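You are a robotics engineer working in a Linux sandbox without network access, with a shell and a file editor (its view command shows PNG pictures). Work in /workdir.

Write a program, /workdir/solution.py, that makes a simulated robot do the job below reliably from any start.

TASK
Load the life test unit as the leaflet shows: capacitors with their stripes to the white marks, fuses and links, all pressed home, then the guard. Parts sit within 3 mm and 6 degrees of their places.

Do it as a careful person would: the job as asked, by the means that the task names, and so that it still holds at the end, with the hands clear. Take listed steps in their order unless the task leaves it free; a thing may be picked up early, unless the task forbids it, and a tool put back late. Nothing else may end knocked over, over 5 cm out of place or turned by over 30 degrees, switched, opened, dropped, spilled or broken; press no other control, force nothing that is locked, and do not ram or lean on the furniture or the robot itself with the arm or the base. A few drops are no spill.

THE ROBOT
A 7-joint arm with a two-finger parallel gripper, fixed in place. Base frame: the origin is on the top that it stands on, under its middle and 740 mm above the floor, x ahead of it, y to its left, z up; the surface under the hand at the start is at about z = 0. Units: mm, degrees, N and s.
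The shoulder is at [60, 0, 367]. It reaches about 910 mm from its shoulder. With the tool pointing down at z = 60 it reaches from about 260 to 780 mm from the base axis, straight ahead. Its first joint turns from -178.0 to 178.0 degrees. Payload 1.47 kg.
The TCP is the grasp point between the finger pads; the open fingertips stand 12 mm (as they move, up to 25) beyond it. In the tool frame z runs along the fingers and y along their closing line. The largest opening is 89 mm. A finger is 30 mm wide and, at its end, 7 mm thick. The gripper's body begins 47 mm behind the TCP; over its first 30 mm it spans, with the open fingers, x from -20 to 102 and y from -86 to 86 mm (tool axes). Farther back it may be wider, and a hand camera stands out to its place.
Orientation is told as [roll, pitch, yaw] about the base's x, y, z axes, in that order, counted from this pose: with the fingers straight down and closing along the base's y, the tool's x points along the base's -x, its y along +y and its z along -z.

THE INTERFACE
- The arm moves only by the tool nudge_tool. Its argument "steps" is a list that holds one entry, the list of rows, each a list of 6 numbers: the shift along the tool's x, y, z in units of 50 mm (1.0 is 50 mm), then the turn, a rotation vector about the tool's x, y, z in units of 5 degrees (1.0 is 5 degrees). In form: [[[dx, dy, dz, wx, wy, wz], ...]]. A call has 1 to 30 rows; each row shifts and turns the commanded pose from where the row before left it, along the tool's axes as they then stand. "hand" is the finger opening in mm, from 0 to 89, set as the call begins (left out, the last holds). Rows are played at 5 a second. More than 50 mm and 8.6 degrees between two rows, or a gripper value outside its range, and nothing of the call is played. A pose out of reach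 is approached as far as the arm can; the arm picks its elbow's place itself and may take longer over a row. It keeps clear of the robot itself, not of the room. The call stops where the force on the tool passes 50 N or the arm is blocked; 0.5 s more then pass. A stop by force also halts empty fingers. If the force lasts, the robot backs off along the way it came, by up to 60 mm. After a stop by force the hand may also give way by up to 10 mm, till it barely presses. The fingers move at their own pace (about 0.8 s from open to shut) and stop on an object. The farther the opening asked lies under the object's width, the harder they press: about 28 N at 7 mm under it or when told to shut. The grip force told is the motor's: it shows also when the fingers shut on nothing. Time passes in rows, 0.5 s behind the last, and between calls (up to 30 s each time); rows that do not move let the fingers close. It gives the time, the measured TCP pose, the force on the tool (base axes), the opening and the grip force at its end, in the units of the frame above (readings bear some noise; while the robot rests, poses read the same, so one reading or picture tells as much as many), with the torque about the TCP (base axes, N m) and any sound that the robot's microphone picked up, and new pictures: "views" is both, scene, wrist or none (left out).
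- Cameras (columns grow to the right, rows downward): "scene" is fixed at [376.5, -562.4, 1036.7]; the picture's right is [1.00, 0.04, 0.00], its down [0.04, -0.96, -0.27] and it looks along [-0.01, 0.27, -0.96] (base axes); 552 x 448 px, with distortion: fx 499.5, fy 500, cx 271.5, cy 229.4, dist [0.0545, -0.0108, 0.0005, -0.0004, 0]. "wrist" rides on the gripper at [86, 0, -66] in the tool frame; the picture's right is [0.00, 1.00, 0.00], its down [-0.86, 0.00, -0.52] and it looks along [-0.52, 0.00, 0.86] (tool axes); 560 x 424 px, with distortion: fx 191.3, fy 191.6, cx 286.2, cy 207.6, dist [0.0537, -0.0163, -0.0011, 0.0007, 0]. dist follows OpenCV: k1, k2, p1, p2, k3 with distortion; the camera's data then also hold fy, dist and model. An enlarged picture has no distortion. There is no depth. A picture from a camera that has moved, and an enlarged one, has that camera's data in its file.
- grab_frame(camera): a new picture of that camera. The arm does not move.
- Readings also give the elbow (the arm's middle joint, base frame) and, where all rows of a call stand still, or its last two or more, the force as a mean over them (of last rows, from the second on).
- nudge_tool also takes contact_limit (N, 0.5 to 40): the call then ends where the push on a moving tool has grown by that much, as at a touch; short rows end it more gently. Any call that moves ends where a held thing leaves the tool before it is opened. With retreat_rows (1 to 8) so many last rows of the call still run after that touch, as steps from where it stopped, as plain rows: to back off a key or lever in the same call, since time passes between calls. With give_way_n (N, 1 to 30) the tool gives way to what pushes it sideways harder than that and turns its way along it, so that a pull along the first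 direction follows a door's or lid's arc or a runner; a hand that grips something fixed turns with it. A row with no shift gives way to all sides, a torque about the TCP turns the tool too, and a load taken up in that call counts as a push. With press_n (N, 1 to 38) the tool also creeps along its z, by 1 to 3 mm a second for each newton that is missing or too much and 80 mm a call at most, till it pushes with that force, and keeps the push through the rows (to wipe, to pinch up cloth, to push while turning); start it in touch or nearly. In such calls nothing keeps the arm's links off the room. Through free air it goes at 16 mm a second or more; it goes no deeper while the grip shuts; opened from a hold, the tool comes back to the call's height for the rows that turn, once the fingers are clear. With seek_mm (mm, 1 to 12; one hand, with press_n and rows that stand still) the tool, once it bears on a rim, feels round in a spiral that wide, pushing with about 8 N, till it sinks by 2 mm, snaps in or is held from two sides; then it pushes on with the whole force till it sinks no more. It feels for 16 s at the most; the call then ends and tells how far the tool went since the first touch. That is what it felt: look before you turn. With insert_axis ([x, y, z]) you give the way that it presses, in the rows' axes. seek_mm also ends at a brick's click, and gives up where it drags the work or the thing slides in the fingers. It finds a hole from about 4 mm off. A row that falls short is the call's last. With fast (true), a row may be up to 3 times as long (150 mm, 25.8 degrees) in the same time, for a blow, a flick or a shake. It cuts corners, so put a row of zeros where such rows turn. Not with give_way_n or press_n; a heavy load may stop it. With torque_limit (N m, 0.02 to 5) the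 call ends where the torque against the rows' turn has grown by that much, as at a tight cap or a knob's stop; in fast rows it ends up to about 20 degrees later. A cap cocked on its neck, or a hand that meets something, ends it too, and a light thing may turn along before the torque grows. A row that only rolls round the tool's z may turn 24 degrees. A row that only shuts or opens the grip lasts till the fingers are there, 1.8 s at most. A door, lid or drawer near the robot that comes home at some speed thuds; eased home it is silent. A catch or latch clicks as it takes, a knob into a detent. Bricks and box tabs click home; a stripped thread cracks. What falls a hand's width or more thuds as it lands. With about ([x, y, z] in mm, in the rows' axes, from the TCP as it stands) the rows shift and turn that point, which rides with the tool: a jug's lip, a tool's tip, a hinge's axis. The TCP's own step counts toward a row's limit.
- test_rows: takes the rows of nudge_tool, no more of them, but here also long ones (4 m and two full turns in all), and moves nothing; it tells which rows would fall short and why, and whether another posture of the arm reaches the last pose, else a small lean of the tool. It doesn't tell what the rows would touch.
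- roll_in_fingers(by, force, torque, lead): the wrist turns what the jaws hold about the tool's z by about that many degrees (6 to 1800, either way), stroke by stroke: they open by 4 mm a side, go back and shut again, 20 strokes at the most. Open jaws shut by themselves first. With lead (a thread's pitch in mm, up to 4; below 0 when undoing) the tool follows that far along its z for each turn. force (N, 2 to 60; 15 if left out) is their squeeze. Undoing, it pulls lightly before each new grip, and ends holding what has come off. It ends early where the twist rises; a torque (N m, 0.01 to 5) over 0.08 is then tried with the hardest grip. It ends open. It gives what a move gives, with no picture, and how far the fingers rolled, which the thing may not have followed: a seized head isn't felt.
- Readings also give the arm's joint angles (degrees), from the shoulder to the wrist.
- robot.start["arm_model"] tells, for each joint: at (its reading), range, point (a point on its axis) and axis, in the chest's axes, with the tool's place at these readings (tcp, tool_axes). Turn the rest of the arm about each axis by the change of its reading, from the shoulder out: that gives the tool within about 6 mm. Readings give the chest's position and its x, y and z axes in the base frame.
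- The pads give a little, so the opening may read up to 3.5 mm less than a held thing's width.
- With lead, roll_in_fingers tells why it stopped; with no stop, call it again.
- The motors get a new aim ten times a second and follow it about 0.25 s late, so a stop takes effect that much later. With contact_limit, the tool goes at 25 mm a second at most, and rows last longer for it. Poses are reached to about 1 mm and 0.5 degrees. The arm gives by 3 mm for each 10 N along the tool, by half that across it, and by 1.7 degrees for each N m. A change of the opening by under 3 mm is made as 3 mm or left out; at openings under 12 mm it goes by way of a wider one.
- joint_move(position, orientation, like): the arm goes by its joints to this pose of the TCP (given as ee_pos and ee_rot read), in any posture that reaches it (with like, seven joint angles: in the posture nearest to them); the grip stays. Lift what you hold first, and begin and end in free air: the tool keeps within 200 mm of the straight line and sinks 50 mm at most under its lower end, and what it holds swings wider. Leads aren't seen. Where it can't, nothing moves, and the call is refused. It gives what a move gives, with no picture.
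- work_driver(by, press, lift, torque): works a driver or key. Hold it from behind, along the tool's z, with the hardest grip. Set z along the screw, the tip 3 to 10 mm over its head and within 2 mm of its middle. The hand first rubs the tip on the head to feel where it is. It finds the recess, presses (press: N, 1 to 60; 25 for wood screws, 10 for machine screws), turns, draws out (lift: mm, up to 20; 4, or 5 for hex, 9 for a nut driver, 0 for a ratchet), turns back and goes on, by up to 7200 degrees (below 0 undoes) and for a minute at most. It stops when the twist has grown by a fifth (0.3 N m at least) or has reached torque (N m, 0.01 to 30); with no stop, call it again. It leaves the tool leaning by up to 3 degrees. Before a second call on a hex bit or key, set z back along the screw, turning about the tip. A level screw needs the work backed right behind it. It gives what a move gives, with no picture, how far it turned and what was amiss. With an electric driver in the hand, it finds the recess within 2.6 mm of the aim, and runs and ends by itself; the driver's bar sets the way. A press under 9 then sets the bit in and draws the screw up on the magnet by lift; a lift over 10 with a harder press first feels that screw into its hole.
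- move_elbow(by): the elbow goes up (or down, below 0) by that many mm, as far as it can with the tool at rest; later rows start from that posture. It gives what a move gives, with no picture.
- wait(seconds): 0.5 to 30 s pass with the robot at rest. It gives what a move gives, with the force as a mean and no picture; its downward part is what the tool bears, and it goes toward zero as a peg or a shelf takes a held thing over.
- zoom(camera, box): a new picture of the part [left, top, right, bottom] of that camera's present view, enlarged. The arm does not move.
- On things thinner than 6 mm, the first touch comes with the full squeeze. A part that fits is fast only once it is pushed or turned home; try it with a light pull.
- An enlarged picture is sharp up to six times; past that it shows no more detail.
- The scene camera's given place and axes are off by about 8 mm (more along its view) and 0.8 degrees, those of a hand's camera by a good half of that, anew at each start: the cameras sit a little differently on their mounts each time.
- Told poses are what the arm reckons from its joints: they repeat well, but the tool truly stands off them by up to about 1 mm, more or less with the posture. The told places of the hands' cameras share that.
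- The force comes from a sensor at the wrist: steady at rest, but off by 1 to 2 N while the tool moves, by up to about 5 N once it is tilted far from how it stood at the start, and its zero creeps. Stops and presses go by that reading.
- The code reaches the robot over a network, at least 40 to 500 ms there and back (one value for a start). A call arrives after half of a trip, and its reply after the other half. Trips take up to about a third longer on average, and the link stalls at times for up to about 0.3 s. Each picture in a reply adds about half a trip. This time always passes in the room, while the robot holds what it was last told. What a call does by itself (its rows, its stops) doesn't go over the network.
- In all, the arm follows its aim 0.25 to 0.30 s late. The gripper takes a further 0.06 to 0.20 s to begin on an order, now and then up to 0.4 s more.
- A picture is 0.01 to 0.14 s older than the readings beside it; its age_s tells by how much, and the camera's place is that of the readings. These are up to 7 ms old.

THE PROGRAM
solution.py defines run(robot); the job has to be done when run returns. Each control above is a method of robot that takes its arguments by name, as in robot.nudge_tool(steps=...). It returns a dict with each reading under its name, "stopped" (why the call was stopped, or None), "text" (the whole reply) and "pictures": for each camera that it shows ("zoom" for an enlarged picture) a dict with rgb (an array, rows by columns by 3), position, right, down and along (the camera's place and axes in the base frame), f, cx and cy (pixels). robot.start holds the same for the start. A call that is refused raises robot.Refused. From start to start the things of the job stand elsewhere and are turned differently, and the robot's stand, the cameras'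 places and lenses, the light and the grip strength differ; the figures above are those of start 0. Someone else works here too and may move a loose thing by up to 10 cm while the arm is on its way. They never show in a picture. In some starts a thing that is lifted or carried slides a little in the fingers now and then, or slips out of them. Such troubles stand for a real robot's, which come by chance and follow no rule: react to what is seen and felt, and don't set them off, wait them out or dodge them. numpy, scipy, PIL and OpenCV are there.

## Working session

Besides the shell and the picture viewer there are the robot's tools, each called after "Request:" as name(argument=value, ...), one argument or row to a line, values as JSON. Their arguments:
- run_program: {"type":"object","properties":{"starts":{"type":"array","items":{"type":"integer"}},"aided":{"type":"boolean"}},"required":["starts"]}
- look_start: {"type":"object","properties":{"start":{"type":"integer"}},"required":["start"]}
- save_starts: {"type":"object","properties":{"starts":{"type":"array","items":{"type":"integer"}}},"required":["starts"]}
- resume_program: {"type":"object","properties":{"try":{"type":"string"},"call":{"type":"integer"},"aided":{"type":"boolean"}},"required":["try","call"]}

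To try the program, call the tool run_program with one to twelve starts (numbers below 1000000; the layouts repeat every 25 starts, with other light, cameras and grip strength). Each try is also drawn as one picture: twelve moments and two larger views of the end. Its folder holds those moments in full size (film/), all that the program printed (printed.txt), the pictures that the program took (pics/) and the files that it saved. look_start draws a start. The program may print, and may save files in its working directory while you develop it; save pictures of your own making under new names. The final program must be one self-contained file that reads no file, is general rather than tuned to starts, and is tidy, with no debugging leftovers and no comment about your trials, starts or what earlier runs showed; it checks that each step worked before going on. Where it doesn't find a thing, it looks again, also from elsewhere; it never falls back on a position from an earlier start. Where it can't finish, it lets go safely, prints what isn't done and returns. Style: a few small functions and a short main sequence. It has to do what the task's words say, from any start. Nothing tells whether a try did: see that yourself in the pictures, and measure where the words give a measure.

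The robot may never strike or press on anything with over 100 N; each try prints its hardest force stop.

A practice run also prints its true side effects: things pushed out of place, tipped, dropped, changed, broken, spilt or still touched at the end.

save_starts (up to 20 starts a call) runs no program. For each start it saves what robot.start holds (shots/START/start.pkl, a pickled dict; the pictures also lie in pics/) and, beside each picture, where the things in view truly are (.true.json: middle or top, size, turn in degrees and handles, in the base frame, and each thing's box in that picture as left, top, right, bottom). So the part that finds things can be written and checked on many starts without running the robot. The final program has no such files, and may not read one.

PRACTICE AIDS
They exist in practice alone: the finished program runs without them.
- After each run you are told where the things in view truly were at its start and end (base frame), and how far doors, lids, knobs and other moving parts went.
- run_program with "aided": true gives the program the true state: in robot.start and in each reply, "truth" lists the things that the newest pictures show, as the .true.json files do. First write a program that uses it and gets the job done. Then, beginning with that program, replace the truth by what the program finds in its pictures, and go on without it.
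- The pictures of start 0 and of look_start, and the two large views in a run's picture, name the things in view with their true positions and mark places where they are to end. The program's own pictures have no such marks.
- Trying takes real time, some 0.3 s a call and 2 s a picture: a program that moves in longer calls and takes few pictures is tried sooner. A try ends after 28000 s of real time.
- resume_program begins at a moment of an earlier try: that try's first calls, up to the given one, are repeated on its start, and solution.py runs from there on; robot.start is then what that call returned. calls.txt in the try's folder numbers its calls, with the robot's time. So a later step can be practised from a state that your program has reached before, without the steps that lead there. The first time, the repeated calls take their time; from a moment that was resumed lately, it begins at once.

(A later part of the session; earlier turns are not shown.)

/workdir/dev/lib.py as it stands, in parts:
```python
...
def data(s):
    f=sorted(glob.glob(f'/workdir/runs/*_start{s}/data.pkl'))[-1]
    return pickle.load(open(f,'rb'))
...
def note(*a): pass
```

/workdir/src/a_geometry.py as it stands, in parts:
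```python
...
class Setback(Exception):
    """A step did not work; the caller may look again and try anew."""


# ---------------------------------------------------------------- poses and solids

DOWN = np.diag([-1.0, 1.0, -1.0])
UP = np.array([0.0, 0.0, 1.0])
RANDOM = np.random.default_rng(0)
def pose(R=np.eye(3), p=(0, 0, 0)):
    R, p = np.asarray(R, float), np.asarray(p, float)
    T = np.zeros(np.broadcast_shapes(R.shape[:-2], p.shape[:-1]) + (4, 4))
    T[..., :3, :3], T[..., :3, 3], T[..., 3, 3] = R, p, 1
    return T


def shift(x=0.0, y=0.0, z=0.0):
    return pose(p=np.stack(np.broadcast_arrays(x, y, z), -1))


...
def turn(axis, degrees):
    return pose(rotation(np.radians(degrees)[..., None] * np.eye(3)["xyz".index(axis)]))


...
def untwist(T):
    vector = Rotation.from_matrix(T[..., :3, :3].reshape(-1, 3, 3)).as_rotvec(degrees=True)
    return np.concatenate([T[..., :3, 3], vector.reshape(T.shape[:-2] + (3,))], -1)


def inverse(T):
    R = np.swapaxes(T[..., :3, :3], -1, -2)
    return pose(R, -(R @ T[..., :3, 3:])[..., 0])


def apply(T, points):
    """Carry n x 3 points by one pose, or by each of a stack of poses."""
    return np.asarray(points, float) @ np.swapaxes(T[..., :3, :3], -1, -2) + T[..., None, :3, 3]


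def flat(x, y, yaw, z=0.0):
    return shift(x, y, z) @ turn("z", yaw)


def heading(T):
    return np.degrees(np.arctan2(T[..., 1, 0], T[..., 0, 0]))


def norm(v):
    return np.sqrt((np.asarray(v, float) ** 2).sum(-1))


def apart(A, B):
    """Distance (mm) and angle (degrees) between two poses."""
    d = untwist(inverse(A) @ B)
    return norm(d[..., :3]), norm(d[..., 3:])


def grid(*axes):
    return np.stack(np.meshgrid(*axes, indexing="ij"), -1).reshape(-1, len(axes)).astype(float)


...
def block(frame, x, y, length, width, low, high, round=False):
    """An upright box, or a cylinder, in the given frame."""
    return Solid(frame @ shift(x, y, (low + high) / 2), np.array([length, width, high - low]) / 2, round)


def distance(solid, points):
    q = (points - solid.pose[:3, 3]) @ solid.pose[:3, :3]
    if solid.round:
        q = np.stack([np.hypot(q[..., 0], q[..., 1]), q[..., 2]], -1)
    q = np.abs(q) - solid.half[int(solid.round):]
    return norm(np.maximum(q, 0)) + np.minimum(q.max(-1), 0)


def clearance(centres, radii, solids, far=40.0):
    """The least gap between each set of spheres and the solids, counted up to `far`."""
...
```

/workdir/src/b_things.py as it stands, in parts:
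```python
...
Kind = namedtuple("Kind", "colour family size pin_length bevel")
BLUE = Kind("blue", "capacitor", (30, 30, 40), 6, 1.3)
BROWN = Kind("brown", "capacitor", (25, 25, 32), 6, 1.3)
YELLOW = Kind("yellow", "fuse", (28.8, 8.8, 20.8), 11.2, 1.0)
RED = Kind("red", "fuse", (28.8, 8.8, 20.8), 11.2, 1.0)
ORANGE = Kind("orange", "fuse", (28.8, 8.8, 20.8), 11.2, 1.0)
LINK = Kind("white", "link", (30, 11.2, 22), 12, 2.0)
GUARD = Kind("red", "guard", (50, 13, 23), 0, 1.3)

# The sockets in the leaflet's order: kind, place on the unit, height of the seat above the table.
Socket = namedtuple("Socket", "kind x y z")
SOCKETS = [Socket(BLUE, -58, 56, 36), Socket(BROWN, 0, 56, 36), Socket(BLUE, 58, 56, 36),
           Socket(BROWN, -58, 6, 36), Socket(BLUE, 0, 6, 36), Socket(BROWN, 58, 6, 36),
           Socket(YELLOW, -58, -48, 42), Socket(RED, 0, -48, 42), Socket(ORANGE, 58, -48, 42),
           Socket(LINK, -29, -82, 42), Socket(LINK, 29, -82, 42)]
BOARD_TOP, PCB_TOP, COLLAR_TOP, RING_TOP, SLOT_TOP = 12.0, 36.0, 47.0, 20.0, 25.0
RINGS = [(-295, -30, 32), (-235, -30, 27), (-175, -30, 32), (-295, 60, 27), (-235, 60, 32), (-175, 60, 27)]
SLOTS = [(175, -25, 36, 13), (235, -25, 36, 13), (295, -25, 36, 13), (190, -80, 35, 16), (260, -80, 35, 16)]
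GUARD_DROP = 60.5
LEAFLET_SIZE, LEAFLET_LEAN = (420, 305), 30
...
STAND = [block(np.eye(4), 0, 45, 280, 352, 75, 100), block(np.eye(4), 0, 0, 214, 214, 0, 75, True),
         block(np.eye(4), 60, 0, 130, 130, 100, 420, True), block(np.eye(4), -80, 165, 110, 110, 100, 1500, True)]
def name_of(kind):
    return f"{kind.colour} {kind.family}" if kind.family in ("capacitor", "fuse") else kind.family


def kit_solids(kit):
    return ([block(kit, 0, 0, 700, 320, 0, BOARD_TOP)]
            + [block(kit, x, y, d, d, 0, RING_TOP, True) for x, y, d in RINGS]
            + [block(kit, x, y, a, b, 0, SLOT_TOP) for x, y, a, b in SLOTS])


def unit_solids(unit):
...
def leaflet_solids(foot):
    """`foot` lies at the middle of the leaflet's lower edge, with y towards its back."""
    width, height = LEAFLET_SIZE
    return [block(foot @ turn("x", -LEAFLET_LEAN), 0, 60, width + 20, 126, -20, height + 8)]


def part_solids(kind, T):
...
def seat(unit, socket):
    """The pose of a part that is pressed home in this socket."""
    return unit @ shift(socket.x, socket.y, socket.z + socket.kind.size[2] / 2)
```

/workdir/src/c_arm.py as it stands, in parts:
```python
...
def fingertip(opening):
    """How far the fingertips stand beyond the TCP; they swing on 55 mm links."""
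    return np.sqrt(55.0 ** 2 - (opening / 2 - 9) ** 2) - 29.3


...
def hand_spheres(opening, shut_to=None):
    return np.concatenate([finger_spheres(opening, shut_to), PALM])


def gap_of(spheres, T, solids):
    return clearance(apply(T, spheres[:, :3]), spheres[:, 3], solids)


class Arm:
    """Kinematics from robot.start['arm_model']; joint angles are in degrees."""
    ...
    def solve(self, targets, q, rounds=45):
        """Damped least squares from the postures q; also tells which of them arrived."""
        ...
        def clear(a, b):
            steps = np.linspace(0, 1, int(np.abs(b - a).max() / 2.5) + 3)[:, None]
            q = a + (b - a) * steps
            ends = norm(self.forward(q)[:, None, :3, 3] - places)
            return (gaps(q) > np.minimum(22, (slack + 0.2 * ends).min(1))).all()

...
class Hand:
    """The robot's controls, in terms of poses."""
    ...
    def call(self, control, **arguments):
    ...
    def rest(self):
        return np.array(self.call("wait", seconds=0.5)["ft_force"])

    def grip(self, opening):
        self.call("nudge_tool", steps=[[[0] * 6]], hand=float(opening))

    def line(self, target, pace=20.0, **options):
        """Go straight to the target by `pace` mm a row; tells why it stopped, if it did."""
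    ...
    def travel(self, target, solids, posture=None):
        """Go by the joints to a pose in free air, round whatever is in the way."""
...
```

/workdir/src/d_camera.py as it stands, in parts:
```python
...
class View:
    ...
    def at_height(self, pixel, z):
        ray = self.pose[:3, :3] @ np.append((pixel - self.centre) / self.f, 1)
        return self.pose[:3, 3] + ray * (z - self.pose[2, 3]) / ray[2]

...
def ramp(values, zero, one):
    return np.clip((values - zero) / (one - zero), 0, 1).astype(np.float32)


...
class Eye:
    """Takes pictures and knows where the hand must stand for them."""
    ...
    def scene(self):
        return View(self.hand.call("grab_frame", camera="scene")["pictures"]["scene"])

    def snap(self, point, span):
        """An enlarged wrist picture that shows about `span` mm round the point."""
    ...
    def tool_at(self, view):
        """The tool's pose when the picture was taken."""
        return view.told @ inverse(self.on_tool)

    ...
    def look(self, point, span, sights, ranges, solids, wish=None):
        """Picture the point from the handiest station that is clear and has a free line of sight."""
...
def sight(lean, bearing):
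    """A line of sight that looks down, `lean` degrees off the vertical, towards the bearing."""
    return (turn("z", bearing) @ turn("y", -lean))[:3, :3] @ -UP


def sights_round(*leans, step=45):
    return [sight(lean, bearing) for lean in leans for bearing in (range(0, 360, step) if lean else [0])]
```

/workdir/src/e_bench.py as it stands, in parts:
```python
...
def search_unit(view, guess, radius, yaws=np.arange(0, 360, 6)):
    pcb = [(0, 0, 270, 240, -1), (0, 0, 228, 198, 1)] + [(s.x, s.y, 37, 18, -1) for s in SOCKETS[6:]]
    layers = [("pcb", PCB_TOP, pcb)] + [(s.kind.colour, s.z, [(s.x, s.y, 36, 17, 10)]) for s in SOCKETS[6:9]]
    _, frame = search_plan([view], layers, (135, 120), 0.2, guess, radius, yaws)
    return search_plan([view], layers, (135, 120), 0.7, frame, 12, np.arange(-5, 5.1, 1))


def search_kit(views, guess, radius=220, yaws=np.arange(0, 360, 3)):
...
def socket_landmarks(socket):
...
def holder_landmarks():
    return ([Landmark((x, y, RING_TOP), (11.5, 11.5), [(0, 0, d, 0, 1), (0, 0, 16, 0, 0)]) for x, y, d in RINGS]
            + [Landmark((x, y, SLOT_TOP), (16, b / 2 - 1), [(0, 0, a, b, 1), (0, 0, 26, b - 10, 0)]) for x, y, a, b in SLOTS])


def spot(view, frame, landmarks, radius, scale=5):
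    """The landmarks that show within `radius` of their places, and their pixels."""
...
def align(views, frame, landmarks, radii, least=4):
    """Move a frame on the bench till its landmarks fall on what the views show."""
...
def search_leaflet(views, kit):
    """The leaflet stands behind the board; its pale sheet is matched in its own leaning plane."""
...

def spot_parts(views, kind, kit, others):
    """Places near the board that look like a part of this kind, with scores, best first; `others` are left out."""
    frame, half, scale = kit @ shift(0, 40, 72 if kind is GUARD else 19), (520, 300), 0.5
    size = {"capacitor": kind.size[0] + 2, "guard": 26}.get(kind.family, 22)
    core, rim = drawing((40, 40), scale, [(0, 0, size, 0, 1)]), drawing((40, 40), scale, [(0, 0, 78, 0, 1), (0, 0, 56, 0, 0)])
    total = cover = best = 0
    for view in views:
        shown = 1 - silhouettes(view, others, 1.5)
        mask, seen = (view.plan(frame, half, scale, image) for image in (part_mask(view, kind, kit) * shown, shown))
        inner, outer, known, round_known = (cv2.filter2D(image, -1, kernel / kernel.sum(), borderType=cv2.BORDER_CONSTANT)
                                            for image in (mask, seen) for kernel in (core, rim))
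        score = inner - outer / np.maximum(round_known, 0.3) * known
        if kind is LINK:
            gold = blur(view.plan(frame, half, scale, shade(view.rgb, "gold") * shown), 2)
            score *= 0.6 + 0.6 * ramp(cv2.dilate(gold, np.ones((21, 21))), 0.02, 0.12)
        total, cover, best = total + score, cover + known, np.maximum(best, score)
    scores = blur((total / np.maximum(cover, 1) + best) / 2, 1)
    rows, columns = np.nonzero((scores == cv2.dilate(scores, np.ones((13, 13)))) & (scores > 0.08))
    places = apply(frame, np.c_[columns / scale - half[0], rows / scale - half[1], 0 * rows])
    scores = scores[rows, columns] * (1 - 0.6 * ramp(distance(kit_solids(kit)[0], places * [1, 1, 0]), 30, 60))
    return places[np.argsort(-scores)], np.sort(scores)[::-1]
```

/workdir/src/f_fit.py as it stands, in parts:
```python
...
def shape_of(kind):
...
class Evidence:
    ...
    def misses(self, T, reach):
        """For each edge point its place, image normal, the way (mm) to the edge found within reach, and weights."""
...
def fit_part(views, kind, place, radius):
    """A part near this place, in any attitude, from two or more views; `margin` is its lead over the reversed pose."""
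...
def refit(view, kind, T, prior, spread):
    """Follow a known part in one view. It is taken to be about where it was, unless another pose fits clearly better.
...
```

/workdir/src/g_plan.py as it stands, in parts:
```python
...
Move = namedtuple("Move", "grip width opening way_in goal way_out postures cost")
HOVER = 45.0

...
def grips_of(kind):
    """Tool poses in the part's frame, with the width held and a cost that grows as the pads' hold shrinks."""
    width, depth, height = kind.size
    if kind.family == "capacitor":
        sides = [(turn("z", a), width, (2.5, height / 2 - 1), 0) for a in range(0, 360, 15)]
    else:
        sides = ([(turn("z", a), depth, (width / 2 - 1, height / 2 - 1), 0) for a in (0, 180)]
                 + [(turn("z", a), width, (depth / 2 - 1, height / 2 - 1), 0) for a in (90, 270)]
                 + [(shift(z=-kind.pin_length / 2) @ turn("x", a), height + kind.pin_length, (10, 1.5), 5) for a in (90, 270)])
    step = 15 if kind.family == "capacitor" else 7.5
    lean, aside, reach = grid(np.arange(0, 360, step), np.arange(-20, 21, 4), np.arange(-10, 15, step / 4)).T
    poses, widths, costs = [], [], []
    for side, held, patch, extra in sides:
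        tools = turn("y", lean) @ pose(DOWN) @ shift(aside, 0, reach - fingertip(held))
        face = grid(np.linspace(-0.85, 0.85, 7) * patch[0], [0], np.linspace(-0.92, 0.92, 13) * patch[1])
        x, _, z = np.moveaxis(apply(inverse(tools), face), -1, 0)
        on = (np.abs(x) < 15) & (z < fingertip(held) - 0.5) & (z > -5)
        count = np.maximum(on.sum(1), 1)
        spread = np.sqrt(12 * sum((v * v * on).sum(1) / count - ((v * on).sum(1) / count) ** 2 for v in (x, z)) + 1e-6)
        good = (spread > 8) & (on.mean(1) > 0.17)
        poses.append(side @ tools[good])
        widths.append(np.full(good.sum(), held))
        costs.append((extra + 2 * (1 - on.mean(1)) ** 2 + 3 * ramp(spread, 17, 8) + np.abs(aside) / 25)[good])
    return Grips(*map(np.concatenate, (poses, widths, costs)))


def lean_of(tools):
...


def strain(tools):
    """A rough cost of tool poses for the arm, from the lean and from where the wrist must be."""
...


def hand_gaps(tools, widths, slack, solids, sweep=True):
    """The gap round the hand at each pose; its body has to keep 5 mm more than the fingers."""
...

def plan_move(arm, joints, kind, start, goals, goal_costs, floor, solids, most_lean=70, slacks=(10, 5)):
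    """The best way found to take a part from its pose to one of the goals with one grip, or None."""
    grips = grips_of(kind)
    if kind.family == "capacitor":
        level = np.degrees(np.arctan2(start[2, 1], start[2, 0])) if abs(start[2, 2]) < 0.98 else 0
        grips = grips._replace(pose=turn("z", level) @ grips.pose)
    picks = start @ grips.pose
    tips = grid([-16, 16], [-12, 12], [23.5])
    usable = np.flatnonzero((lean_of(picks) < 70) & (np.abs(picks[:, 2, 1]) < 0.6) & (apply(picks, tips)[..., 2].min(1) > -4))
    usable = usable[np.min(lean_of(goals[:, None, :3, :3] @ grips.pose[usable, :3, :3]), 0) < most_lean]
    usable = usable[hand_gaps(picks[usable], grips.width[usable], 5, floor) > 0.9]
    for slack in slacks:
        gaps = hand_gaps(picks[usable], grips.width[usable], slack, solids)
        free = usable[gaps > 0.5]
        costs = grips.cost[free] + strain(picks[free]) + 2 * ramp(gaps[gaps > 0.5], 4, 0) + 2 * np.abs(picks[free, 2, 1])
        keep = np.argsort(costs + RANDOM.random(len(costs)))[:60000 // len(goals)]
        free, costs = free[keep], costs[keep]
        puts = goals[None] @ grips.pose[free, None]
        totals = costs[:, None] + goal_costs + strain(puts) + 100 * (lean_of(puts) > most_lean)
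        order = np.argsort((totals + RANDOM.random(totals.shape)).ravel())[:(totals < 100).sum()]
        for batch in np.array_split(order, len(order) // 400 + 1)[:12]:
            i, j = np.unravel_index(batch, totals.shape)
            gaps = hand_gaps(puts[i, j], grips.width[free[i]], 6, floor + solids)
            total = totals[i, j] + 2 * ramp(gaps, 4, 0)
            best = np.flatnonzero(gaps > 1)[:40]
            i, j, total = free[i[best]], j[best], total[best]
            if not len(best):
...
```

View /workdir/dev/a.png

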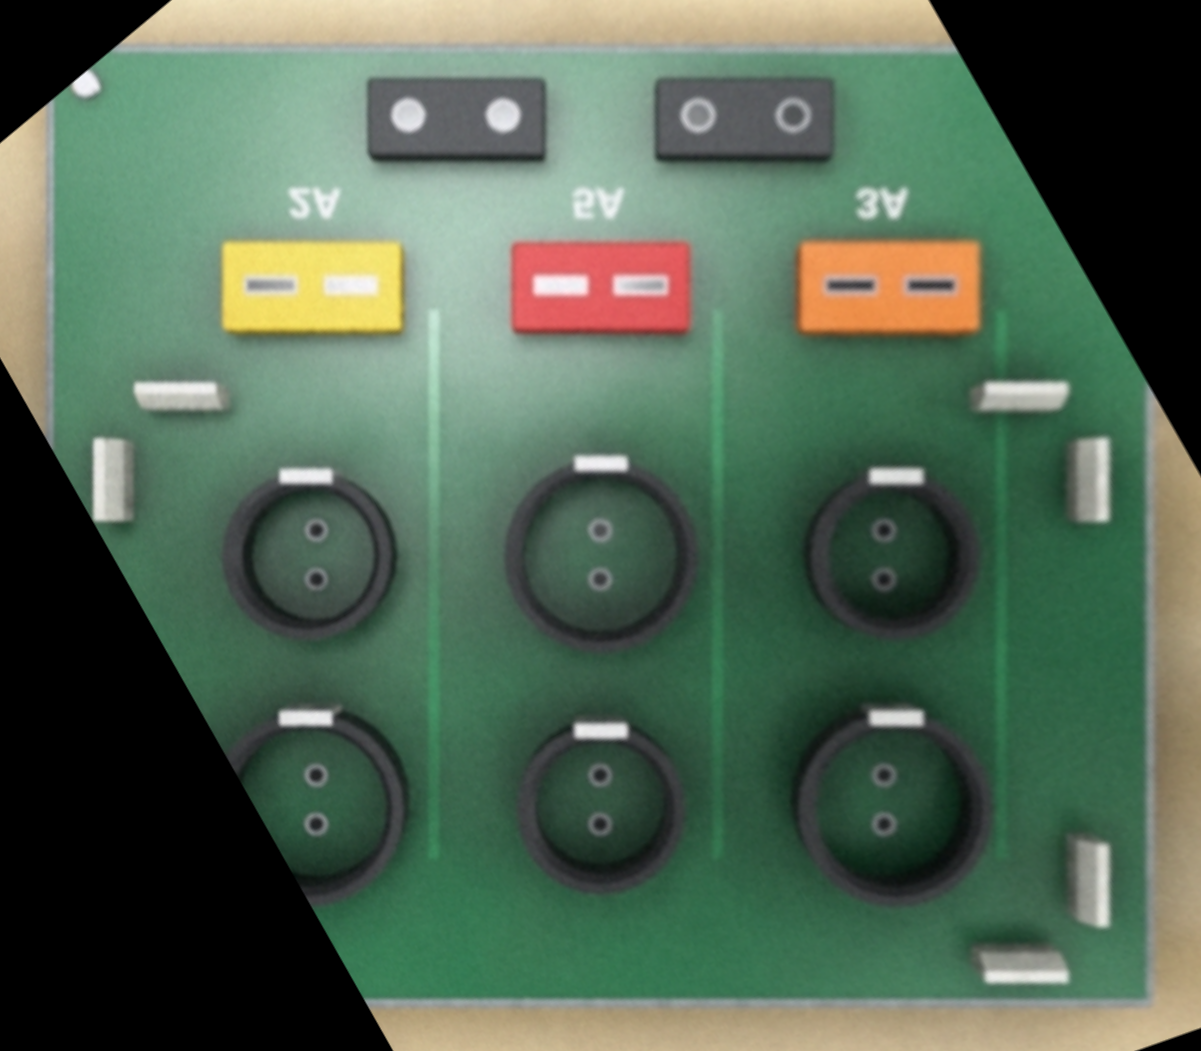

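```bash
cd /workdir; cat > src/h_bench.py <<'EOF'
# ---------------------------------------------------------------- what is where

class Part:
    def __init__(self, kind, T):
        self.kind, self.pose = kind, T

    @property
    def place(self):
        return self.pose[:3, 3]


class Bench:
    """The robot's picture of the bench, and the looks that keep it true."""

    def __init__(self, hand, eye):
        self.hand, self.eye = hand, eye
        self.unit = self.kit = self.leaflet = None
        self.level = 0.0
        self.parts, self.filled, self.views, self.rejected = [], [], [], []

    def floor(self):
        return [block(self.kit, 0, 0, 4000, 4000, -200, 0)] + kit_solids(self.kit)[:1]

    def fitted_solids(self):
        return [part_solids(socket.kind, seat(self.unit, socket))[0] for socket in self.filled]

    def obstacles(self, *left_out):
        return (kit_solids(self.kit)[1:] + unit_solids(self.unit) + self.fitted_solids() + leaflet_solids(self.leaflet) + STAND
                + [solid for part in self.parts if part not in left_out for solid in part_solids(part.kind, part.pose)])

    def solids(self, *left_out):
        return self.floor() + self.obstacles(*left_out)

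    def glance(self):
        """Rough places of the unit, the board and the leaflet from the scene camera."""
        view = self.eye.scene()
        score, unit = search_unit(view, flat(*view.at_height(view.centre, 0)[:2], 0), 450)
        if score < 0.3:
            raise Setback("the unit is not in the scene picture")
        self.unit, self.kit = unit, search_kit([view], unit)[1]
        self.leaflet = search_leaflet([view], self.kit)[1] @ shift(y=-25)

    def calibrate(self):
        views, seen = [], []

        def fresh(tools):
            return -np.minimum(np.min([apart(T, tools)[1] for T in seen], 0), 75) / 25 if seen else 0

        for sights in [[sight(0, 0)]] + [[sight(28, bearing + d) for d in (-25, 0, 25)] for bearing in range(0, 360, 90)]:
            with suppress(Setback):
                views.append(self.eye.look(apply(self.unit, [(0, -10, 35)])[0], 215, sights, [240, 280], self.solids(), fresh))
                seen.append(self.hand.pose)
        self.eye.mount, self.unit, self.eye.gains = calibrate(views, self.unit)
        self.level = np.clip(self.unit[2, 3], -1.5, 1.5)

    def find_unit(self):
        """Look at the unit anew; tells how far it has shifted."""
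        before = self.unit
        landmarks = [mark for socket in SOCKETS for mark in socket_landmarks(socket)[socket in self.filled:]]
        for _ in range(3):
            view = self.eye.look(apply(self.unit, [(0, -10, 35)])[0], 240, sights_round(0, 12), [250, 300], self.solids())
            score, rough = search_unit(view, self.unit, 110, np.arange(-30, 31, 5))
            far, angle = apart(self.unit, rough)
            note("find_unit", score, far, angle)
            if far > 2 or angle > 1.2:
                self.unit = rough
            if score > 0.3 and far < 25:
                self.unit = align([view], self.unit, landmarks, (3, 1.5), 1)
                return apart(before, self.unit)[0]
        raise Setback("the unit is not where it was")

    def survey(self, leans=(0, 15, 30), aside=0):
        """Picture the whole board and the table round it."""
        self.views, self.rejected = [], []
        for x, y in [(-280, -85), (-280, 150), (0, 150), (0, -85), (280, -85), (280, 150)]:
            with suppress(Setback):
                point = apply(self.kit, [(x + aside, y, 15)])[0]
                self.views.append(self.eye.look(point, 380, sights_round(*leans), [330, 400], self.solids()))
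        if len(self.views) < 3:
            raise Setback("the board can't be looked over")
        guess = flat(*self.kit[:2, 3], heading(self.kit), self.level)
        self.kit = align(self.views, search_kit(self.views, guess, 110, np.arange(-12, 13, 3))[1], holder_landmarks(), (5, 2.5))
        self.leaflet = search_leaflet(self.views, self.kit)[1]

    def measure(self, kind, place, radius=16):
        """Look at a part from several sides till its pose is sure."""
        views, used = [], []

        def fresh(tools):
            sights = place - (tools @ self.eye.on_tool)[:, :3, 3]
            return 25 * np.maximum(sights / norm(sights)[:, None] @ np.transpose(used) - 0.72, 0).max(1) if used else 0

        while len(views) < 5:
            views.append(self.eye.look(place, 50 + 2 * radius, sights_round(0, 15, 32, 45), [190, 240], self.solids(), fresh))
            used.append((place - views[-1].pose[:3, 3]) / norm(place - views[-1].pose[:3, 3]))
            if len(views) < 2:
                continue
            fit = fit_part(views, kind, place, radius)
            lowest = apply(fit.pose, shape_of(kind).skin[:, :3])[:, 2].min()
            good = (fit.support > 0.7) & (fit.colour.max() > 0.35) & (lowest > (45 if kind is GUARD else -4.5))
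            note("measure", kind, fit, views)
            if good.sum() >= 2 and kind is GUARD:
                return flat(*fit.pose[:2, 3], heading(fit.pose), fit.pose[2, 3])
            if good.sum() >= 2 and (fit.margin > 120 or len(views) > 3):
                return fit.pose
            if not good.any() and (len(views) > 2 or fit.colour.max() < 0.2 or lowest < -7):
                break
        raise Setback(f"no {name_of(kind)} is there")

    def remeasure(self, part):
        self.parts.remove(part)
        part.pose = self.measure(part.kind, part.place)
        self.parts.append(part)

    def loose(self, kind):
        return [part for part in self.parts if part.kind is kind]

    def lacking(self, kind):
        """How many parts of this kind are neither fitted nor known."""
        wanted = 1 if kind is GUARD else sum(socket.kind is kind and socket not in self.filled for socket in SOCKETS)
        return wanted - len(self.loose(kind))

    def spots(self, kind, on_unit=False):
        """The places in the last survey that look like a part of this kind, likeliest first."""
        fixed = unit_solids(self.unit)[7:12] if on_unit else unit_solids(self.unit)[:7] + kit_solids(self.kit)[1:] * (kind is LINK)
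        others = fixed + self.fitted_solids() + leaflet_solids(self.leaflet) + STAND
        others += [part_solids(part.kind, part.pose)[0] for part in self.parts if part.kind is not kind]
        places = spot_parts(self.views, kind, self.kit, 72 if kind is GUARD else 50 if on_unit else 19, others)
        return places[distance(unit_solids(self.unit)[0], places) < 25] if on_unit else places

    def find(self, kind, on_unit=False):
        """Measure the likeliest places till no part of this kind is lacking."""
        if self.lacking(kind) <= 0:
            return
        for place in self.spots(kind, on_unit)[:self.lacking(kind) + len(self.loose(kind)) + 3]:
            taken = [part.place for part in self.parts if part.kind is not GUARD] + [p for k, p in self.rejected if k is kind]
            if self.lacking(kind) <= 0 or any(norm((place - p)[:2]) < 14 for p in taken):
                continue
            self.rejected.append((kind, place))
            with suppress(Setback):
                T = self.measure(kind, place)
                known = [part.place for part in self.parts] + [solid.pose[:3, 3] for solid in self.fitted_solids()]
                if all(norm(T[:3, 3] - p) > 8 for p in known):
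                    self.parts.append(Part(kind, T))

    def take_stock(self):
        """Look the bench over, forget the parts that have left their places and find all that are lacking."""
        for leans, aside in [((0, 15, 30), 0), ((15, 30), 70), ((30, 40), -70)]:
            self.survey(leans, aside)
            for kind in KINDS:
                places = self.spots(kind)[:12, :2] if self.loose(kind) else []
                self.parts = [part for part in self.parts if part.kind is not kind or (norm(places - part.place[:2]) < 11).any()]
            for on_unit in (False, True):
                for kind in KINDS:
                    self.find(kind, on_unit)
            note("stock", [(name_of(kind), self.lacking(kind)) for kind in KINDS if self.lacking(kind)])
            if not any(self.lacking(kind) > 0 for kind in KINDS):
                return


EOF
cat > src/i_work.py <<'EOF'
# ---------------------------------------------------------------- handling a part

def resting(T):
    """A prior for a part that lies as before, but may have been shifted and turned on the bench."""
    def residuals(poses, trust):
        change = poses - T
        return np.c_[1.5 * change[:, 2, 3], 15 * change[:, 2, :3], 0.1 * trust * change[:, :2, 3], 3 * trust * change[:, 0, :3]]
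    return residuals


def clamped(kind, tool, grip, lens):
    """A prior for a part that is squared by the pads, but may have slid and turned between them."""
    ray = inverse(grip)[:3, 3] - lens

    def residuals(poses, trust):
        held = inverse(tool) @ poses
        change = held - inverse(grip)
        square = held[:, 1, 2:3] if kind.family == "capacitor" else (held[:, :3, :3] @ grip[:3, 1])[:, ::2]
        return np.c_[20 * square, change[:, :3, 3] * [0.25 * trust, 0.2, 0.25 * trust], 1.8 * trust * change[:, :3, 3] @ ray / norm(ray),
                     25 * trust * change[:, :3, 2], 1.5 * trust * change[:, :3, 0]]
    return residuals


class Worker:
    """Takes parts up, puts them down and presses them home."""

    def __init__(self, bench):
        self.bench, self.hand, self.eye = bench, bench.hand, bench.eye
        self.part = self.grip = self.first_grip = self.width = None
        self.way_out, self.misses = UP, []

    @property
    def held_pose(self):
        return self.hand.pose @ inverse(self.grip)

    def glide(self, target, pace=20.0):
        """A straight move that has to meet nothing."""
        stopped = self.hand.line(target, pace, contact_limit=7)
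        if stopped:
            raise Setback(f"the hand met something: {stopped}")

    def settle(self, target):
        """Go to the target, and once more by what is then missing."""
        self.glide(target)
        self.hand.rest()
        far, angle = apart(self.hand.pose, target)
        note("settle", untwist(inverse(target) @ self.hand.pose).round(2))
        if far > 3 or angle > 2:
            raise Setback("the hand did not get to its place")
        if far > 0.6 or angle > 0.4:
            self.hand.aim = self.hand.pose
            self.glide(target)

    def take(self, part, move):
        hand = self.hand
        hand.grip(move.opening)
        hand.travel(pose(p=move.way_in * HOVER) @ part.pose @ move.grip, self.bench.solids(), move.postures[0])
        hand.rest()
        view = self.eye.snap(part.place, 100 if part.kind is GUARD else 80)
        fit = refit(view, part.kind, part.pose, resting(part.pose), 2)
        far, angle = apart(part.pose, fit.pose)
        note("hover", part.kind, fit, far, angle, [view])
        if fit.support < 0.45 or far > 3.5 or angle > 7:
            raise Moved(part)
        part.pose = pose(p=(fit.pose - part.pose)[:3, 3] * [1, 1, 0]) @ part.pose
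        tool, self.way_out = part.pose @ move.grip, move.way_in
        self.misses.append(tool)
        stopped = hand.line(pose(p=move.way_in * 8) @ tool, contact_limit=4) or hand.line(tool, 1.5, contact_limit=3)
        note("down", stopped, (hand.pose - tool)[:3, 3], hand.reading["ft_force"])
        if (hand.pose - tool)[:3, 3] @ move.way_in > 3:
            raise Setback("the fingers landed on something")
        if stopped:
            hand.line(pose(p=0.8 * move.way_in) @ hand.pose)
        hand.grip(0)
        note("grip", hand.width, move.width, hand.reading["grasp_force"], hand.reading["ft_force"])
        if not -3.5 < hand.width - move.width < 2:
            raise Setback("the grip is not on the part")
        self.part, self.width = part, hand.width
        self.bench.parts.remove(part)
        self.hold(inverse(part.pose) @ hand.pose)
        self.first_grip = self.grip
        hand.line(pose(p=move.way_in * 12) @ hand.aim, 3)
        hand.line(pose(p=move.way_in * (HOVER - 12)) @ hand.aim, 10)
        self.check_hold()
        self.misses.pop()

    def hold(self, grip):
        self.grip = grip
        corners = grid(*[np.linspace(-1, 1, 7 if self.part.kind is GUARD else 3)] * 3)
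        points = [apply(solid.pose, corners * solid.half) for solid in part_solids(self.part.kind, inverse(grip))]
        self.hand.load = np.insert(np.vstack(points), 3, 1.0, axis=1)

    def check_hold(self):
        """See how the part sits in the fingers now."""
        self.hand.rest()
        if self.hand.width < self.width - 3:
            raise Setback("the part has slipped out")
        kind, expected = self.part.kind, self.hand.pose @ inverse(self.first_grip)
        view = self.eye.snap(expected[:3, 3], 70)
        tool = self.eye.tool_at(view)
        fit = refit(view, kind, expected, clamped(kind, tool, self.first_grip, self.eye.on_tool[:3, 3]), 3)
        note("held", kind, fit, untwist(inverse(expected) @ fit.pose).round(1), [view])
        if fit.support < 0.5:
            raise Setback("the part in the fingers can't be made out")
        self.hold(inverse(fit.pose) @ tool)
        far, angle = apart(self.first_grip, self.grip)
        if far > 2.5 or angle > 4:
            self.first_grip = self.grip

    def carry(self, move, back=0):
        """Bring the held part over its goal, or so much farther back along the tool."""
        hand = self.hand
        above = shift(z=HOVER - back / 2) @ move.goal @ self.grip @ shift(z=-back)
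        (posture,), (arrived,) = hand.arm.solve(above[None], move.postures[1][None], 15)
        hand.travel(above, self.bench.solids(), posture if arrived else None)
        self.way_out = UP
        self.check_hold()

    def sight_socket(self, socket):
        """The socket's offset as seen from this posture, and the covariance of what stays unsure in the aim."""
        unit = self.bench.unit
        middle = apply(unit, [socket[1:]])[0]
        view = self.eye.snap(middle, 90)
        points, pixels = spot(view, unit, socket_landmarks(socket), 4)
        ray = middle - view.pose[:3, 3]
        along = np.outer(ray[:2], ray[:2]) / norm(ray) ** 2
        offset, spread = np.zeros(2), 1.0 * np.eye(2) + 1.5 * along
        if len(points):
            seen = np.mean([view.at_height(u, p[2]) - p for p, u in zip(apply(unit, points), pixels)], 0)[:2]
            offset, spread = seen - (1 - ramp(-ray[2] / norm(ray), 0.4, 0.7)) * along @ seen, 0.3 * np.eye(2) + 1.5 * along
        note("sight", socket, len(points), offset, -ray[2] / norm(ray), [view])
        return shift(*offset), spread

    def feel_in(self, goal, rim, play, spread):
        """Peck lightly at the likeliest places till the part sinks in; a miss stands `rim` mm above the goal."""
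        hand, places = self.hand, grid(*[np.arange(-4.5, 4.6, 0.25)] * 2)
        chance = (1 + (places @ np.linalg.inv(spread) * places).sum(1) / 5) ** -3.5
        covers = np.exp(-0.5 * (norm(places[:, None] - places) / (0.8 * play)) ** 2)
        self.glide(shift(z=rim + 18) @ goal @ self.grip)
        self.settle(shift(z=rim + 3.5) @ goal @ self.grip)
        for peck in range(PECKS):
            aim = shift(*places[(covers @ chance).argmax()]) @ goal @ self.grip
            if peck:
                hand.line(shift(z=1.5) @ hand.aim)
                if peck % 10 == 0:
                    self.check_hold()
                hand.aim = hand.pose
                hand.line(pose(p=(aim - hand.pose)[:3, 3] * [1, 1, 0]) @ pose(aim[:3, :3], hand.pose[:3, 3]))
            hand.line(shift(z=rim - 4.5) @ aim, 0.6, contact_limit=1.5)
            at = (self.held_pose - goal)[:3, 3]
            note("peck", at, bool(hand.reading["stopped"]), hand.reading["ft_force"])
            if at[2] < rim - 3:
                return
            if at[2] > rim + 3 or hand.width < self.width - 3:
                break
            chance *= 1 - 0.9 * np.exp(-0.5 * (norm(places - at[:2]) / play) ** 4)
        raise Setback(f"the {name_of(self.part.kind)} does not go in")

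    def sink(self, goal, force):
        """Lower the held part till it bears, a little past the goal at most; tells how high it stays."""
        self.hand.line(shift(z=(goal - self.held_pose)[2, 3] - 3) @ self.hand.pose, 0.8, contact_limit=force)
        note("sink", (self.held_pose - goal)[:3, 3], bool(self.hand.reading["stopped"]), self.hand.reading["ft_force"])
        return (self.held_pose - goal)[2, 3]

    def release(self, way):
        hand, part = self.hand, self.part
        part.pose = self.held_pose
        hand.grip(self.width + 7)
        self.part, self.way_out, hand.load = None, way, hand.load[:0]
        self.bench.parts.append(part)
        self.glide(pose(p=way * HOVER) @ hand.pose)

    def set_down(self, part, move):
        """Move a part to a ring or to a free place."""
        self.take(part, move)
        self.carry(move)
        if part.kind.family == "capacitor" and move.goal[2, 2] > 0.9:
            self.feel_in(move.goal, part.kind.pin_length, 2.0, 1.5 * np.eye(2))
        else:
            self.glide(shift(z=7) @ move.goal @ self.grip)
        if self.sink(move.goal, 2) > 3:
            raise Setback(f"the {name_of(part.kind)} does not come down on its place")
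        self.release(move.way_out)

    def plug(self, part, move, socket):
        """Bring a part into its socket, as deep as the grip allows."""
        self.take(part, move)
        self.carry(move, 40)
        offset, spread = self.sight_socket(socket)
        goal = offset @ move.goal
        if part.kind.family == "capacitor":
            self.feel_in(goal, COLLAR_TOP - PCB_TOP, 1.0, spread)
        else:
            self.feel_in(goal, LEAD_IN, 0.6, spread)
        self.sink(goal, 14 if lean_of(self.hand.pose) < 25 else 3.5)
        self.release(move.way_out)

    def press(self, part, socket):
        """Press a part home with the shut fingertips; tells whether it went down to its seat."""
        hand, home, solids = self.hand, seat(self.bench.unit, socket), self.bench.solids()
        tools = home @ shift(z=part.kind.size[2] / 2 + fingertip(0)) @ turn("z", [90, 270, 60, 120, 240, 300, 0, 180]) @ pose(DOWN)
        postures, costs = hand.arm.postures(shift(z=HOVER) @ tools, solids, hand.joints)
        best = np.argmin(costs + [0, 0, 0.2, 0.2, 0.2, 0.2, 1, 1])
        hand.travel(shift(z=HOVER) @ tools[best], solids, postures[best] if np.isfinite(costs[best]) else None)
        self.way_out = UP
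        hand.grip(0)
        note("before press", [self.eye.snap(home[:3, 3], 80)])
        self.glide(shift(z=15) @ tools[best])
        hand.line(shift(z=-4) @ tools[best], 1.5, contact_limit=3)
        note("touch", (hand.pose - tools[best])[:3, 3], hand.reading["ft_force"])
        if not hand.reading["stopped"]:
            raise Setback(f"the {name_of(part.kind)} is not in its socket")
        hand.call("nudge_tool", steps=[[[0] * 6] * 12], press_n=38)
        height, force = (hand.pose - tools[best])[2, 3], hand.reading["ft_force"][2]
        note("pressed", (hand.pose - tools[best])[:3, 3], hand.reading["ft_force"], hand.reading["stopped"], hand.reading["text"].split("chest axes")[-1][70:])
        hand.line(shift(z=20) @ hand.aim, 8)
        hand.aim = hand.pose
        hand.line(shift(z=HOVER) @ tools[best])
        hand.rest()
        view = self.eye.snap(home[:3, 3], 80)
        fit = refit(view, part.kind, home, resting(home), 2)
        note("home", part.kind, fit, untwist(inverse(home) @ fit.pose).round(1), [view])
        return abs(height) < 2.2 and force > 30

    def cover(self, guard, move):
        """Set the guard down between its tabs."""
        self.take(guard, move)
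        self.carry(move)
        self.settle(shift(z=14) @ move.goal @ self.grip)
        height = self.sink(move.goal, 6)
        if height > 2.5:
            raise Setback("the guard does not go down between its tabs")
        self.release(move.way_out)

    def back_off(self):
        """After a setback: lay a held part back where it was taken, let go and lift the hand clear."""
        hand = self.hand
        hand.aim = hand.pose
        if self.part and hand.width > self.width - 3:
            with suppress(Setback):
                hand.line(shift(z=25) @ hand.pose, 5)
                hand.travel(shift(z=HOVER) @ self.part.pose @ self.grip, self.bench.solids())
            self.sink(self.part.pose, 2)
            self.way_out = UP
        self.part, hand.load = None, hand.load[:0]
        hand.grip(min(hand.width + 7, 89))
        hand.line(pose(p=self.way_out * HOVER) @ hand.pose, contact_limit=10)


EOF
cat > src/j_job.py <<'EOF'
# ---------------------------------------------------------------- deciding the next move

def free_of(kind, goals, solids, gap):
    """Those goals at which the part keeps this gap from the solids."""
    points = np.vstack([apply(solid.pose, grid(*[np.linspace(-1, 1, 5)] * 3) * solid.half) for solid in part_solids(kind, np.eye(4))])
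    return goals[clearance(apply(goals, points), np.zeros(len(points)), solids) > gap]


def socket_goals(unit, socket):
    """A capacitor goes to its seat in the grip; a fuse or link, either way round, only with the ends of its pins."""
    home = seat(unit, socket)
    if socket.kind.family == "capacitor":
        return home[None], np.zeros(1), 16
    return home @ shift(z=socket.kind.pin_length - LEAD_IN) @ turn("z", [0, 180]), np.zeros(2), 60


def ring_goals(bench, part):
    """Upright on a free ring, where the hand can then take the capacitor from above."""
    solids = bench.obstacles(part)
    rings = np.array([bench.kit @ shift(x, y, RING_TOP + part.kind.size[2] / 2) for x, y, _ in RINGS])
    rings = free_of(part.kind, rings, solids[len(RINGS):], 4)
    tools = rings @ shift(z=part.kind.size[2] / 2) @ pose(DOWN)
    costs = bench.hand.arm.postures(tools, solids, bench.hand.joints)[1] / 2 + strain(tools) if len(rings) else np.zeros(0)
    rings, costs = rings[np.isfinite(costs)], costs[np.isfinite(costs)]
    return (rings[:, None] @ turn("z", np.arange(0, 360, 30))).reshape(-1, 4, 4), np.repeat(costs, 12), 60


def rest_goals(bench, part):
    """Lying on a free place of the board, so that the hand can take the part there at a slant from its top end."""
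    kind, solids = part.kind, bench.obstacles(part)
    x, y, yaw = grid(np.arange(-315, 316, 30), np.arange(-130, 131, 26), np.arange(0, 360, 30)).T
    places = bench.kit @ flat(x, y, yaw, BOARD_TOP + kind.size[1] / 2)
    places = free_of(kind, places @ turn("x", 90), solids, 16)
    tools = [places @ turn("x", -45) @ turn("z", 90) @ pose(DOWN) @ shift(z=-22) @ turn("z", roll) for roll in (0, 180)]
    gaps = [hand_gaps(shift(z=8) @ tool, np.full(len(tool), kind.size[0]), 14, solids, False) for tool in tools]
    costs = strain(tools[0]) + 4 * ramp(gaps[0], 8, 0) + 4 * ramp(gaps[1], 8, 0) + norm(places[:, :3, 3] - part.place) / 400
    best = np.argsort(costs + 0.5 * RANDOM.random(len(costs)))[:24]
    rolls = turn("z", np.arange(0, 360, 15) - levelling(kind, part.pose) if kind.family == "capacitor" else [0, 180])
    return (places[best, None] @ rolls).reshape(-1, 4, 4), np.repeat(costs[best], len(rolls)), 60


def guard_rest_goals(bench, guard):
    x, y, yaw = grid(np.arange(-280, 281, 35), np.arange(-110, 111, 22), np.arange(0, 360, 90)).T
    places = bench.kit @ flat(x, y, yaw, BOARD_TOP + GUARD_DROP)
    places = free_of(GUARD, places[norm(places[:, :3, 3] - guard.place) > 90], bench.obstacles(guard), 8)
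    return places, norm(places[:, :3, 3] - guard.place) / 200, 25


def plan(worker, part, goals, *left_out):
    bench, (poses, costs, most_lean) = worker.bench, goals
    if not len(poses):
        return None
    return plan_move(worker.hand, part.kind, part.pose, poses, costs, most_lean, bench.floor(), bench.obstacles(part, *left_out), worker.misses)


def cheapest(worker, parts, goals_for):
    """The part with the cheapest move to its goals, and that move."""
    moves = [(part, plan(worker, part, goals_for(part))) for part in parts]
    return min(((part, move) for part, move in moves if move), key=lambda pair: pair[1].cost, default=None)


def neighbours_in_the_way(bench, parts):
    """The other loose things close to these parts, nearest first."""
    def gap(other):
        return min(distance(solid, part.place) for solid in part_solids(other.kind, other.pose) for part in parts if part is not other)

    return sorted((other for other in bench.parts if parts != [other] and gap(other) < 70), key=gap)


def next_move(worker, socket):
    """The part to move next, its move, and whether that ends in the socket."""
    bench = worker.bench
    parts = bench.loose(socket.kind)

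    def to_rest(part):
        return guard_rest_goals(bench, part) if part.kind is GUARD else rest_goals(bench, part)

    direct = cheapest(worker, parts, lambda part: socket_goals(bench.unit, socket))
    if direct:
        return *direct, True
    choice = socket.kind.family == "capacitor" and cheapest(worker, parts, lambda part: ring_goals(bench, part))
    choice = choice or cheapest(worker, parts, to_rest)
    for other in [] if choice else neighbours_in_the_way(bench, parts):
        choice = choice or cheapest(worker, [other], to_rest)
    if not choice:
        raise Setback(f"there is no way to take a {name_of(socket.kind)}")
    return *choice, False


# ---------------------------------------------------------------- the job

def fill(worker, socket):
    """Bring a part into this socket, by way of a ring or a free place where needed, and press it home."""
    bench = worker.bench
    for _ in range(8):
        part, move, last = next_move(worker, socket)
        note("MOVE", socket, part.kind, part.place, last, move.cost, lean_of(part.pose @ move.grip), lean_of(move.goal @ move.grip), move.goal, move.width, move.opening)
        try:
            if not last:
                worker.set_down(part, move)
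                if part.pose[2, 2] < 0.9 or part.kind is GUARD:
                    bench.remeasure(part)
                continue
            before = bench.unit
            if bench.find_unit() > 4:
                raise Setback("the unit has been moved")
            worker.plug(part, move._replace(goal=bench.unit @ inverse(before) @ move.goal), socket)
        except Moved:
            bench.remeasure(part)
            continue
        if worker.press(part, socket):
            bench.parts.remove(part)
            bench.filled.append(socket)
            return
        bench.remeasure(part)
    raise Setback(f"the {name_of(socket.kind)} would not go home")


def cover(worker):
    bench = worker.bench
    if not bench.loose(GUARD):
        raise Setback("the guard is not to be found")
    guard = bench.loose(GUARD)[0]
    bench.remeasure(guard)
    bench.find_unit()
    goals = bench.unit @ flat(0, GUARD_Y, np.array([0, 180]), PCB_TOP + GUARD_DROP)
    move = plan(worker, guard, (goals, np.zeros(2), 25))
    if not move:
        raise Setback("there is no way to take the guard")
    worker.cover(guard, move)
    bench.remeasure(guard)
    far, angle = apart(goals, guard.pose)
    note("guard", far, angle)
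    if far.min() > 2.5 or angle.min() > 3:
        raise Setback("the guard does not sit in its place")


def set_up(worker):
    hand, bench = worker.hand, worker.bench
    hand.line(shift(z=max(0, 380 - hand.pose[2, 3])) @ hand.pose, 40)
    bench.glance()
    bench.calibrate()
    bench.take_stock()


def recover(worker):
    worker.back_off()
    with suppress(Setback):
        worker.bench.find_unit()
    worker.bench.take_stock()


def persist(worker, step, *arguments, tries=6):
    """Try a step till it works, looking everything over after each setback."""
    for _ in range(tries):
        try:
            step(worker, *arguments)
            return True
        except Setback as setback:
            print("Setback:", setback)
            note("SETBACK", setback)
        try:
            recover(worker)
        except Setback as setback:
            note("SETBACK in recovery", setback)
    return False


def run(robot):
    hand = Hand(robot)
    worker = Worker(Bench(hand, Eye(hand)))
    set_up(worker)
    undone = [name_of(socket.kind) for socket in SOCKETS if not persist(worker, fill, socket)]
    if undone or not persist(worker, cover):
        undone.append("guard")
    hand.line(shift(z=80) @ hand.pose, contact_limit=10)
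    print("Not done: " + ", ".join(undone) if undone else "The unit is loaded and its guard is on.")


EOF
python - <<'EOF'
import re
def sub(f,a,b,n=1):
    s=open(f).read(); assert a in s,(f,a); open(f,'w').write(s.replace(a,b,n))
sub('src/a_geometry.py','''anew."""
''','''anew."""


class Moved(Setback):
    """The part is not quite where it was measured."""
''')
sub('src/b_things.py','''GUARD = Kind("red", "guard", (50, 13, 23), 0, 1.3)
''','''GUARD = Kind("red", "guard", (50, 13, 23), 0, 1.3)
KINDS = [GUARD, BLUE, BROWN, YELLOW, RED, ORANGE, LINK]
''')
sub('src/b_things.py','GUARD_DROP = 60.5','GUARD_DROP, GUARD_Y = 60.5, 31')
sub('src/e_bench.py','''def spot_parts(views, kind, kit, others):
    """Places near the board that look like a part of this kind, with scores, best first; `others` are left out."""
    frame, half, scale = kit @ shift(0, 40, 72 if kind is GUARD else 19), (520, 300), 0.5''','''def spot_parts(views, kind, kit, height, others):
    """Places near the board that look like a part of this kind, best first; `others` are left out."""
    frame, half, scale = kit @ shift(0, 40, height), (520, 300), 0.5''')
sub('src/e_bench.py','return places[np.argsort(-scores)], np.sort(scores)[::-1]','return places[np.argsort(-scores)]')
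sub('src/g_plan.py','HOVER = 45.0','HOVER, LEAD_IN, PECKS = 45.0, 5.5, 40')
sub('src/g_plan.py','''        good = (spread > 8) & (on.mean(1) > 0.17)
''','''        good = (spread > 8) & (on.mean(1) > 0.17)
        if kind is GUARD:
            good &= gap_of(hand_spheres(held), side @ tools, part_solids(kind, np.eye(4))[1:]) > 2.5
''')
sub('src/g_plan.py','''def plan_move(arm, joints, kind, start, goals, goal_costs, floor, solids, most_lean=70, slacks=(10, 5)):
    """The best way found to take a part from its pose to one of the goals with one grip, or None."""
    grips = grips_of(kind)
    if kind.family == "capacitor":
        level = np.degrees(np.arctan2(start[2, 1], start[2, 0])) if abs(start[2, 2]) < 0.98 else 0
        grips = grips._replace(pose=turn("z", level) @ grips.pose)
''','''def levelling(kind, T):
    """The turn about a leaning capacitor's axis that brings its x axis uppermost."""
    return np.degrees(np.arctan2(T[2, 1], T[2, 0])) if kind.family == "capacitor" and abs(T[2, 2]) < 0.98 else 0


def plan_move(hand, kind, start, goals, goal_costs, most_lean, floor, solids, misses):
    """The best way found to take a part from its pose to one of the goals with one grip, or None.

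    Grips like those that have missed before count as worse.
    """
    arm, joints, grips = hand.arm, hand.joints, grips_of(kind)
    grips = grips._replace(pose=turn("z", levelling(kind, start)) @ grips.pose)
''')
sub('src/g_plan.py','for slack in slacks:','for slack in (10, 5):')
sub('src/g_plan.py','''        keep = np.argsort(costs +''','''        for miss in misses:
            far, angle = apart(miss, picks[free])
            costs += 2 * ramp(far / 15 + angle / 30, 1.5, 0)
        keep = np.argsort(costs +''')
sub('src/g_plan.py','''    usable = usable[np.min(lean_of(goals[:, None, :3, :3] @ grips.pose[usable, :3, :3]), 0) < most_lean]
''','''    usable = usable[(-goals[:, 2, :3] @ grips.pose[usable, :3, 2].T).max(0, initial=-1) > np.cos(np.radians(most_lean + 0.5))]
''')
sub('src/g_plan.py','100 * (lean_of(puts) > most_lean)','100 * (lean_of(puts) > most_lean + 0.5)')
EOF
sed -i '/^KINDS=/d' dev/res.py; sed -i 's/^KINDS=/ORDER=/' dev/lib.py
cat > dev/sim.py <<'EOF'
from lib import *
import sys
cv2.setNumThreads(1)
R=pickle.load(open('fits.pkl','rb'))
class H: pass
def world(s):
    d=data(s); kit,leaf=pickle.load(open('kits.pkl','rb'))[s]
    h=H(); h.arm=Arm(d['start']); h.joints=np.array([0,0,0,80,0,80,0.]); b=Bench(h,None); b.kit=kit; b.leaflet=leaf; b.unit=flat(*d['unit'][:2,3],heading(d['unit']))
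    for r in R:
        if r['s']==s:
            T=shift(z=1)@r['T']
            if r['i']==0: T=flat(*T[:2,3],heading(T),72.5)
            b.parts.append(Part(ORDER[r['i']],T))
    return b,Worker(b)
def one(s):
    b,w=world(s); out=[]; T0=time.time()
    for i,so in enumerate(SOCKETS):
        o=f'{i}:'
        for _ in range(6):
            t0=time.time()
            try: part,m,last=next_move(w,so)
            except Setback: o+='NONE'; b.filled.append(so); break
            a,c=part.pose@m.grip,m.goal@m.grip
            o+=('' if part.kind is so.kind else f'({name_of(part.kind)})')+f"{m.cost:.0f}|{lean_of(a):.0f}>{lean_of(c):.0f}"+(('U' if c[2,0]>0 else 'D') if last and i>5 else '')+('!' if m.opening-m.width<10 else '')+(f'({time.time()-t0:.0f}s)' if time.time()-t0>8 else '')
            part.pose=m.goal; w.hand.joints=m.postures[1]
            if last: b.parts.remove(part); b.filled.append(so); break
            o+='R,' if m.goal[2,2]>.9 else 'L,'
        out.append(o)
    if b.loose(GUARD):
        g=b.loose(GUARD)[0]; m=plan(w,g,(b.unit@flat(0,GUARD_Y,np.array([0,180]),PCB_TOP+GUARD_DROP),np.zeros(2),25)); out.append('G:'+(f'{m.cost:.0f}' if m else 'NONE'))
    print(s,f'[{time.time()-T0:.0f}s]',' '.join(out),flush=True)
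if __name__=='__main__':
    from multiprocessing import Pool
    Pool(2).map(one,[int(a) for a in sys.argv[1:]] or range(25),1)
EOF
cd dev; export OMP_NUM_THREADS=1 OPENBLAS_NUM_THREADS=1; timeout 550 python sim.py 0 8 12 19
```

```text
0 [36s] 0:1|11>15 1:4|46>45R,2|0>0 2:4|30>60R,1|15>15 3:4|30>60R,2|0>0 4:4|60>30R,1|15>15 5:5|44>45R,1|0>0 6:1|16>15U 7:8|60>53D! 8:6|37>53D! 9:4|37>53D 10:7|15>15L,4|52>38D G:2
8 [61s] 0:1|15>15 1:3|45>45(8s)R,1|0>0 2:1|15>15 3:4|45>45(10s)R,1|0>0 4:6|30>60R,1|0>0 5:2|0>0(9s)L,4|30>60R,2|0>0 6:(link)6|7>8L,(link)7|10>8L,NONE 7:4|24>8!L,6|45>45U! 8:6|1>0!L,6|45>45U! 9:5|38>53U 10:4|38>53U
12 [29s] 0:4|45>45R,1|15>15 1:3|45>45R,2|0>0 2:8|33>60R,1|0>0 3:3|30>60R,2|0>0 4:8|32>60R,1|15>15 5:6|47>45R,2|0>0 6:8|37>53D! 7:2|1>0!L,6|52>38D! 8:NONE 9:6|44>45D 10:6|4>15L,4|52>38D G:2
19 [48s] 0:5|30>60R,1|15>15 1:4|45>45R,1|0>0 2:8|34>60R,1|0>0 3:6|45>45R,1|0>0 4:2|15>15L,3|45>45R,1|0>0 5:4|15>15L,3|45>45R,1|0>0 6:8|38>53U! 7:5|8>8!L,6|68>23D! 8:3|1>0!L,6|45>45U! 9:7|45>45D 10:(guard)2|8>8R,9|4>8L,7|60>30D G:1
```

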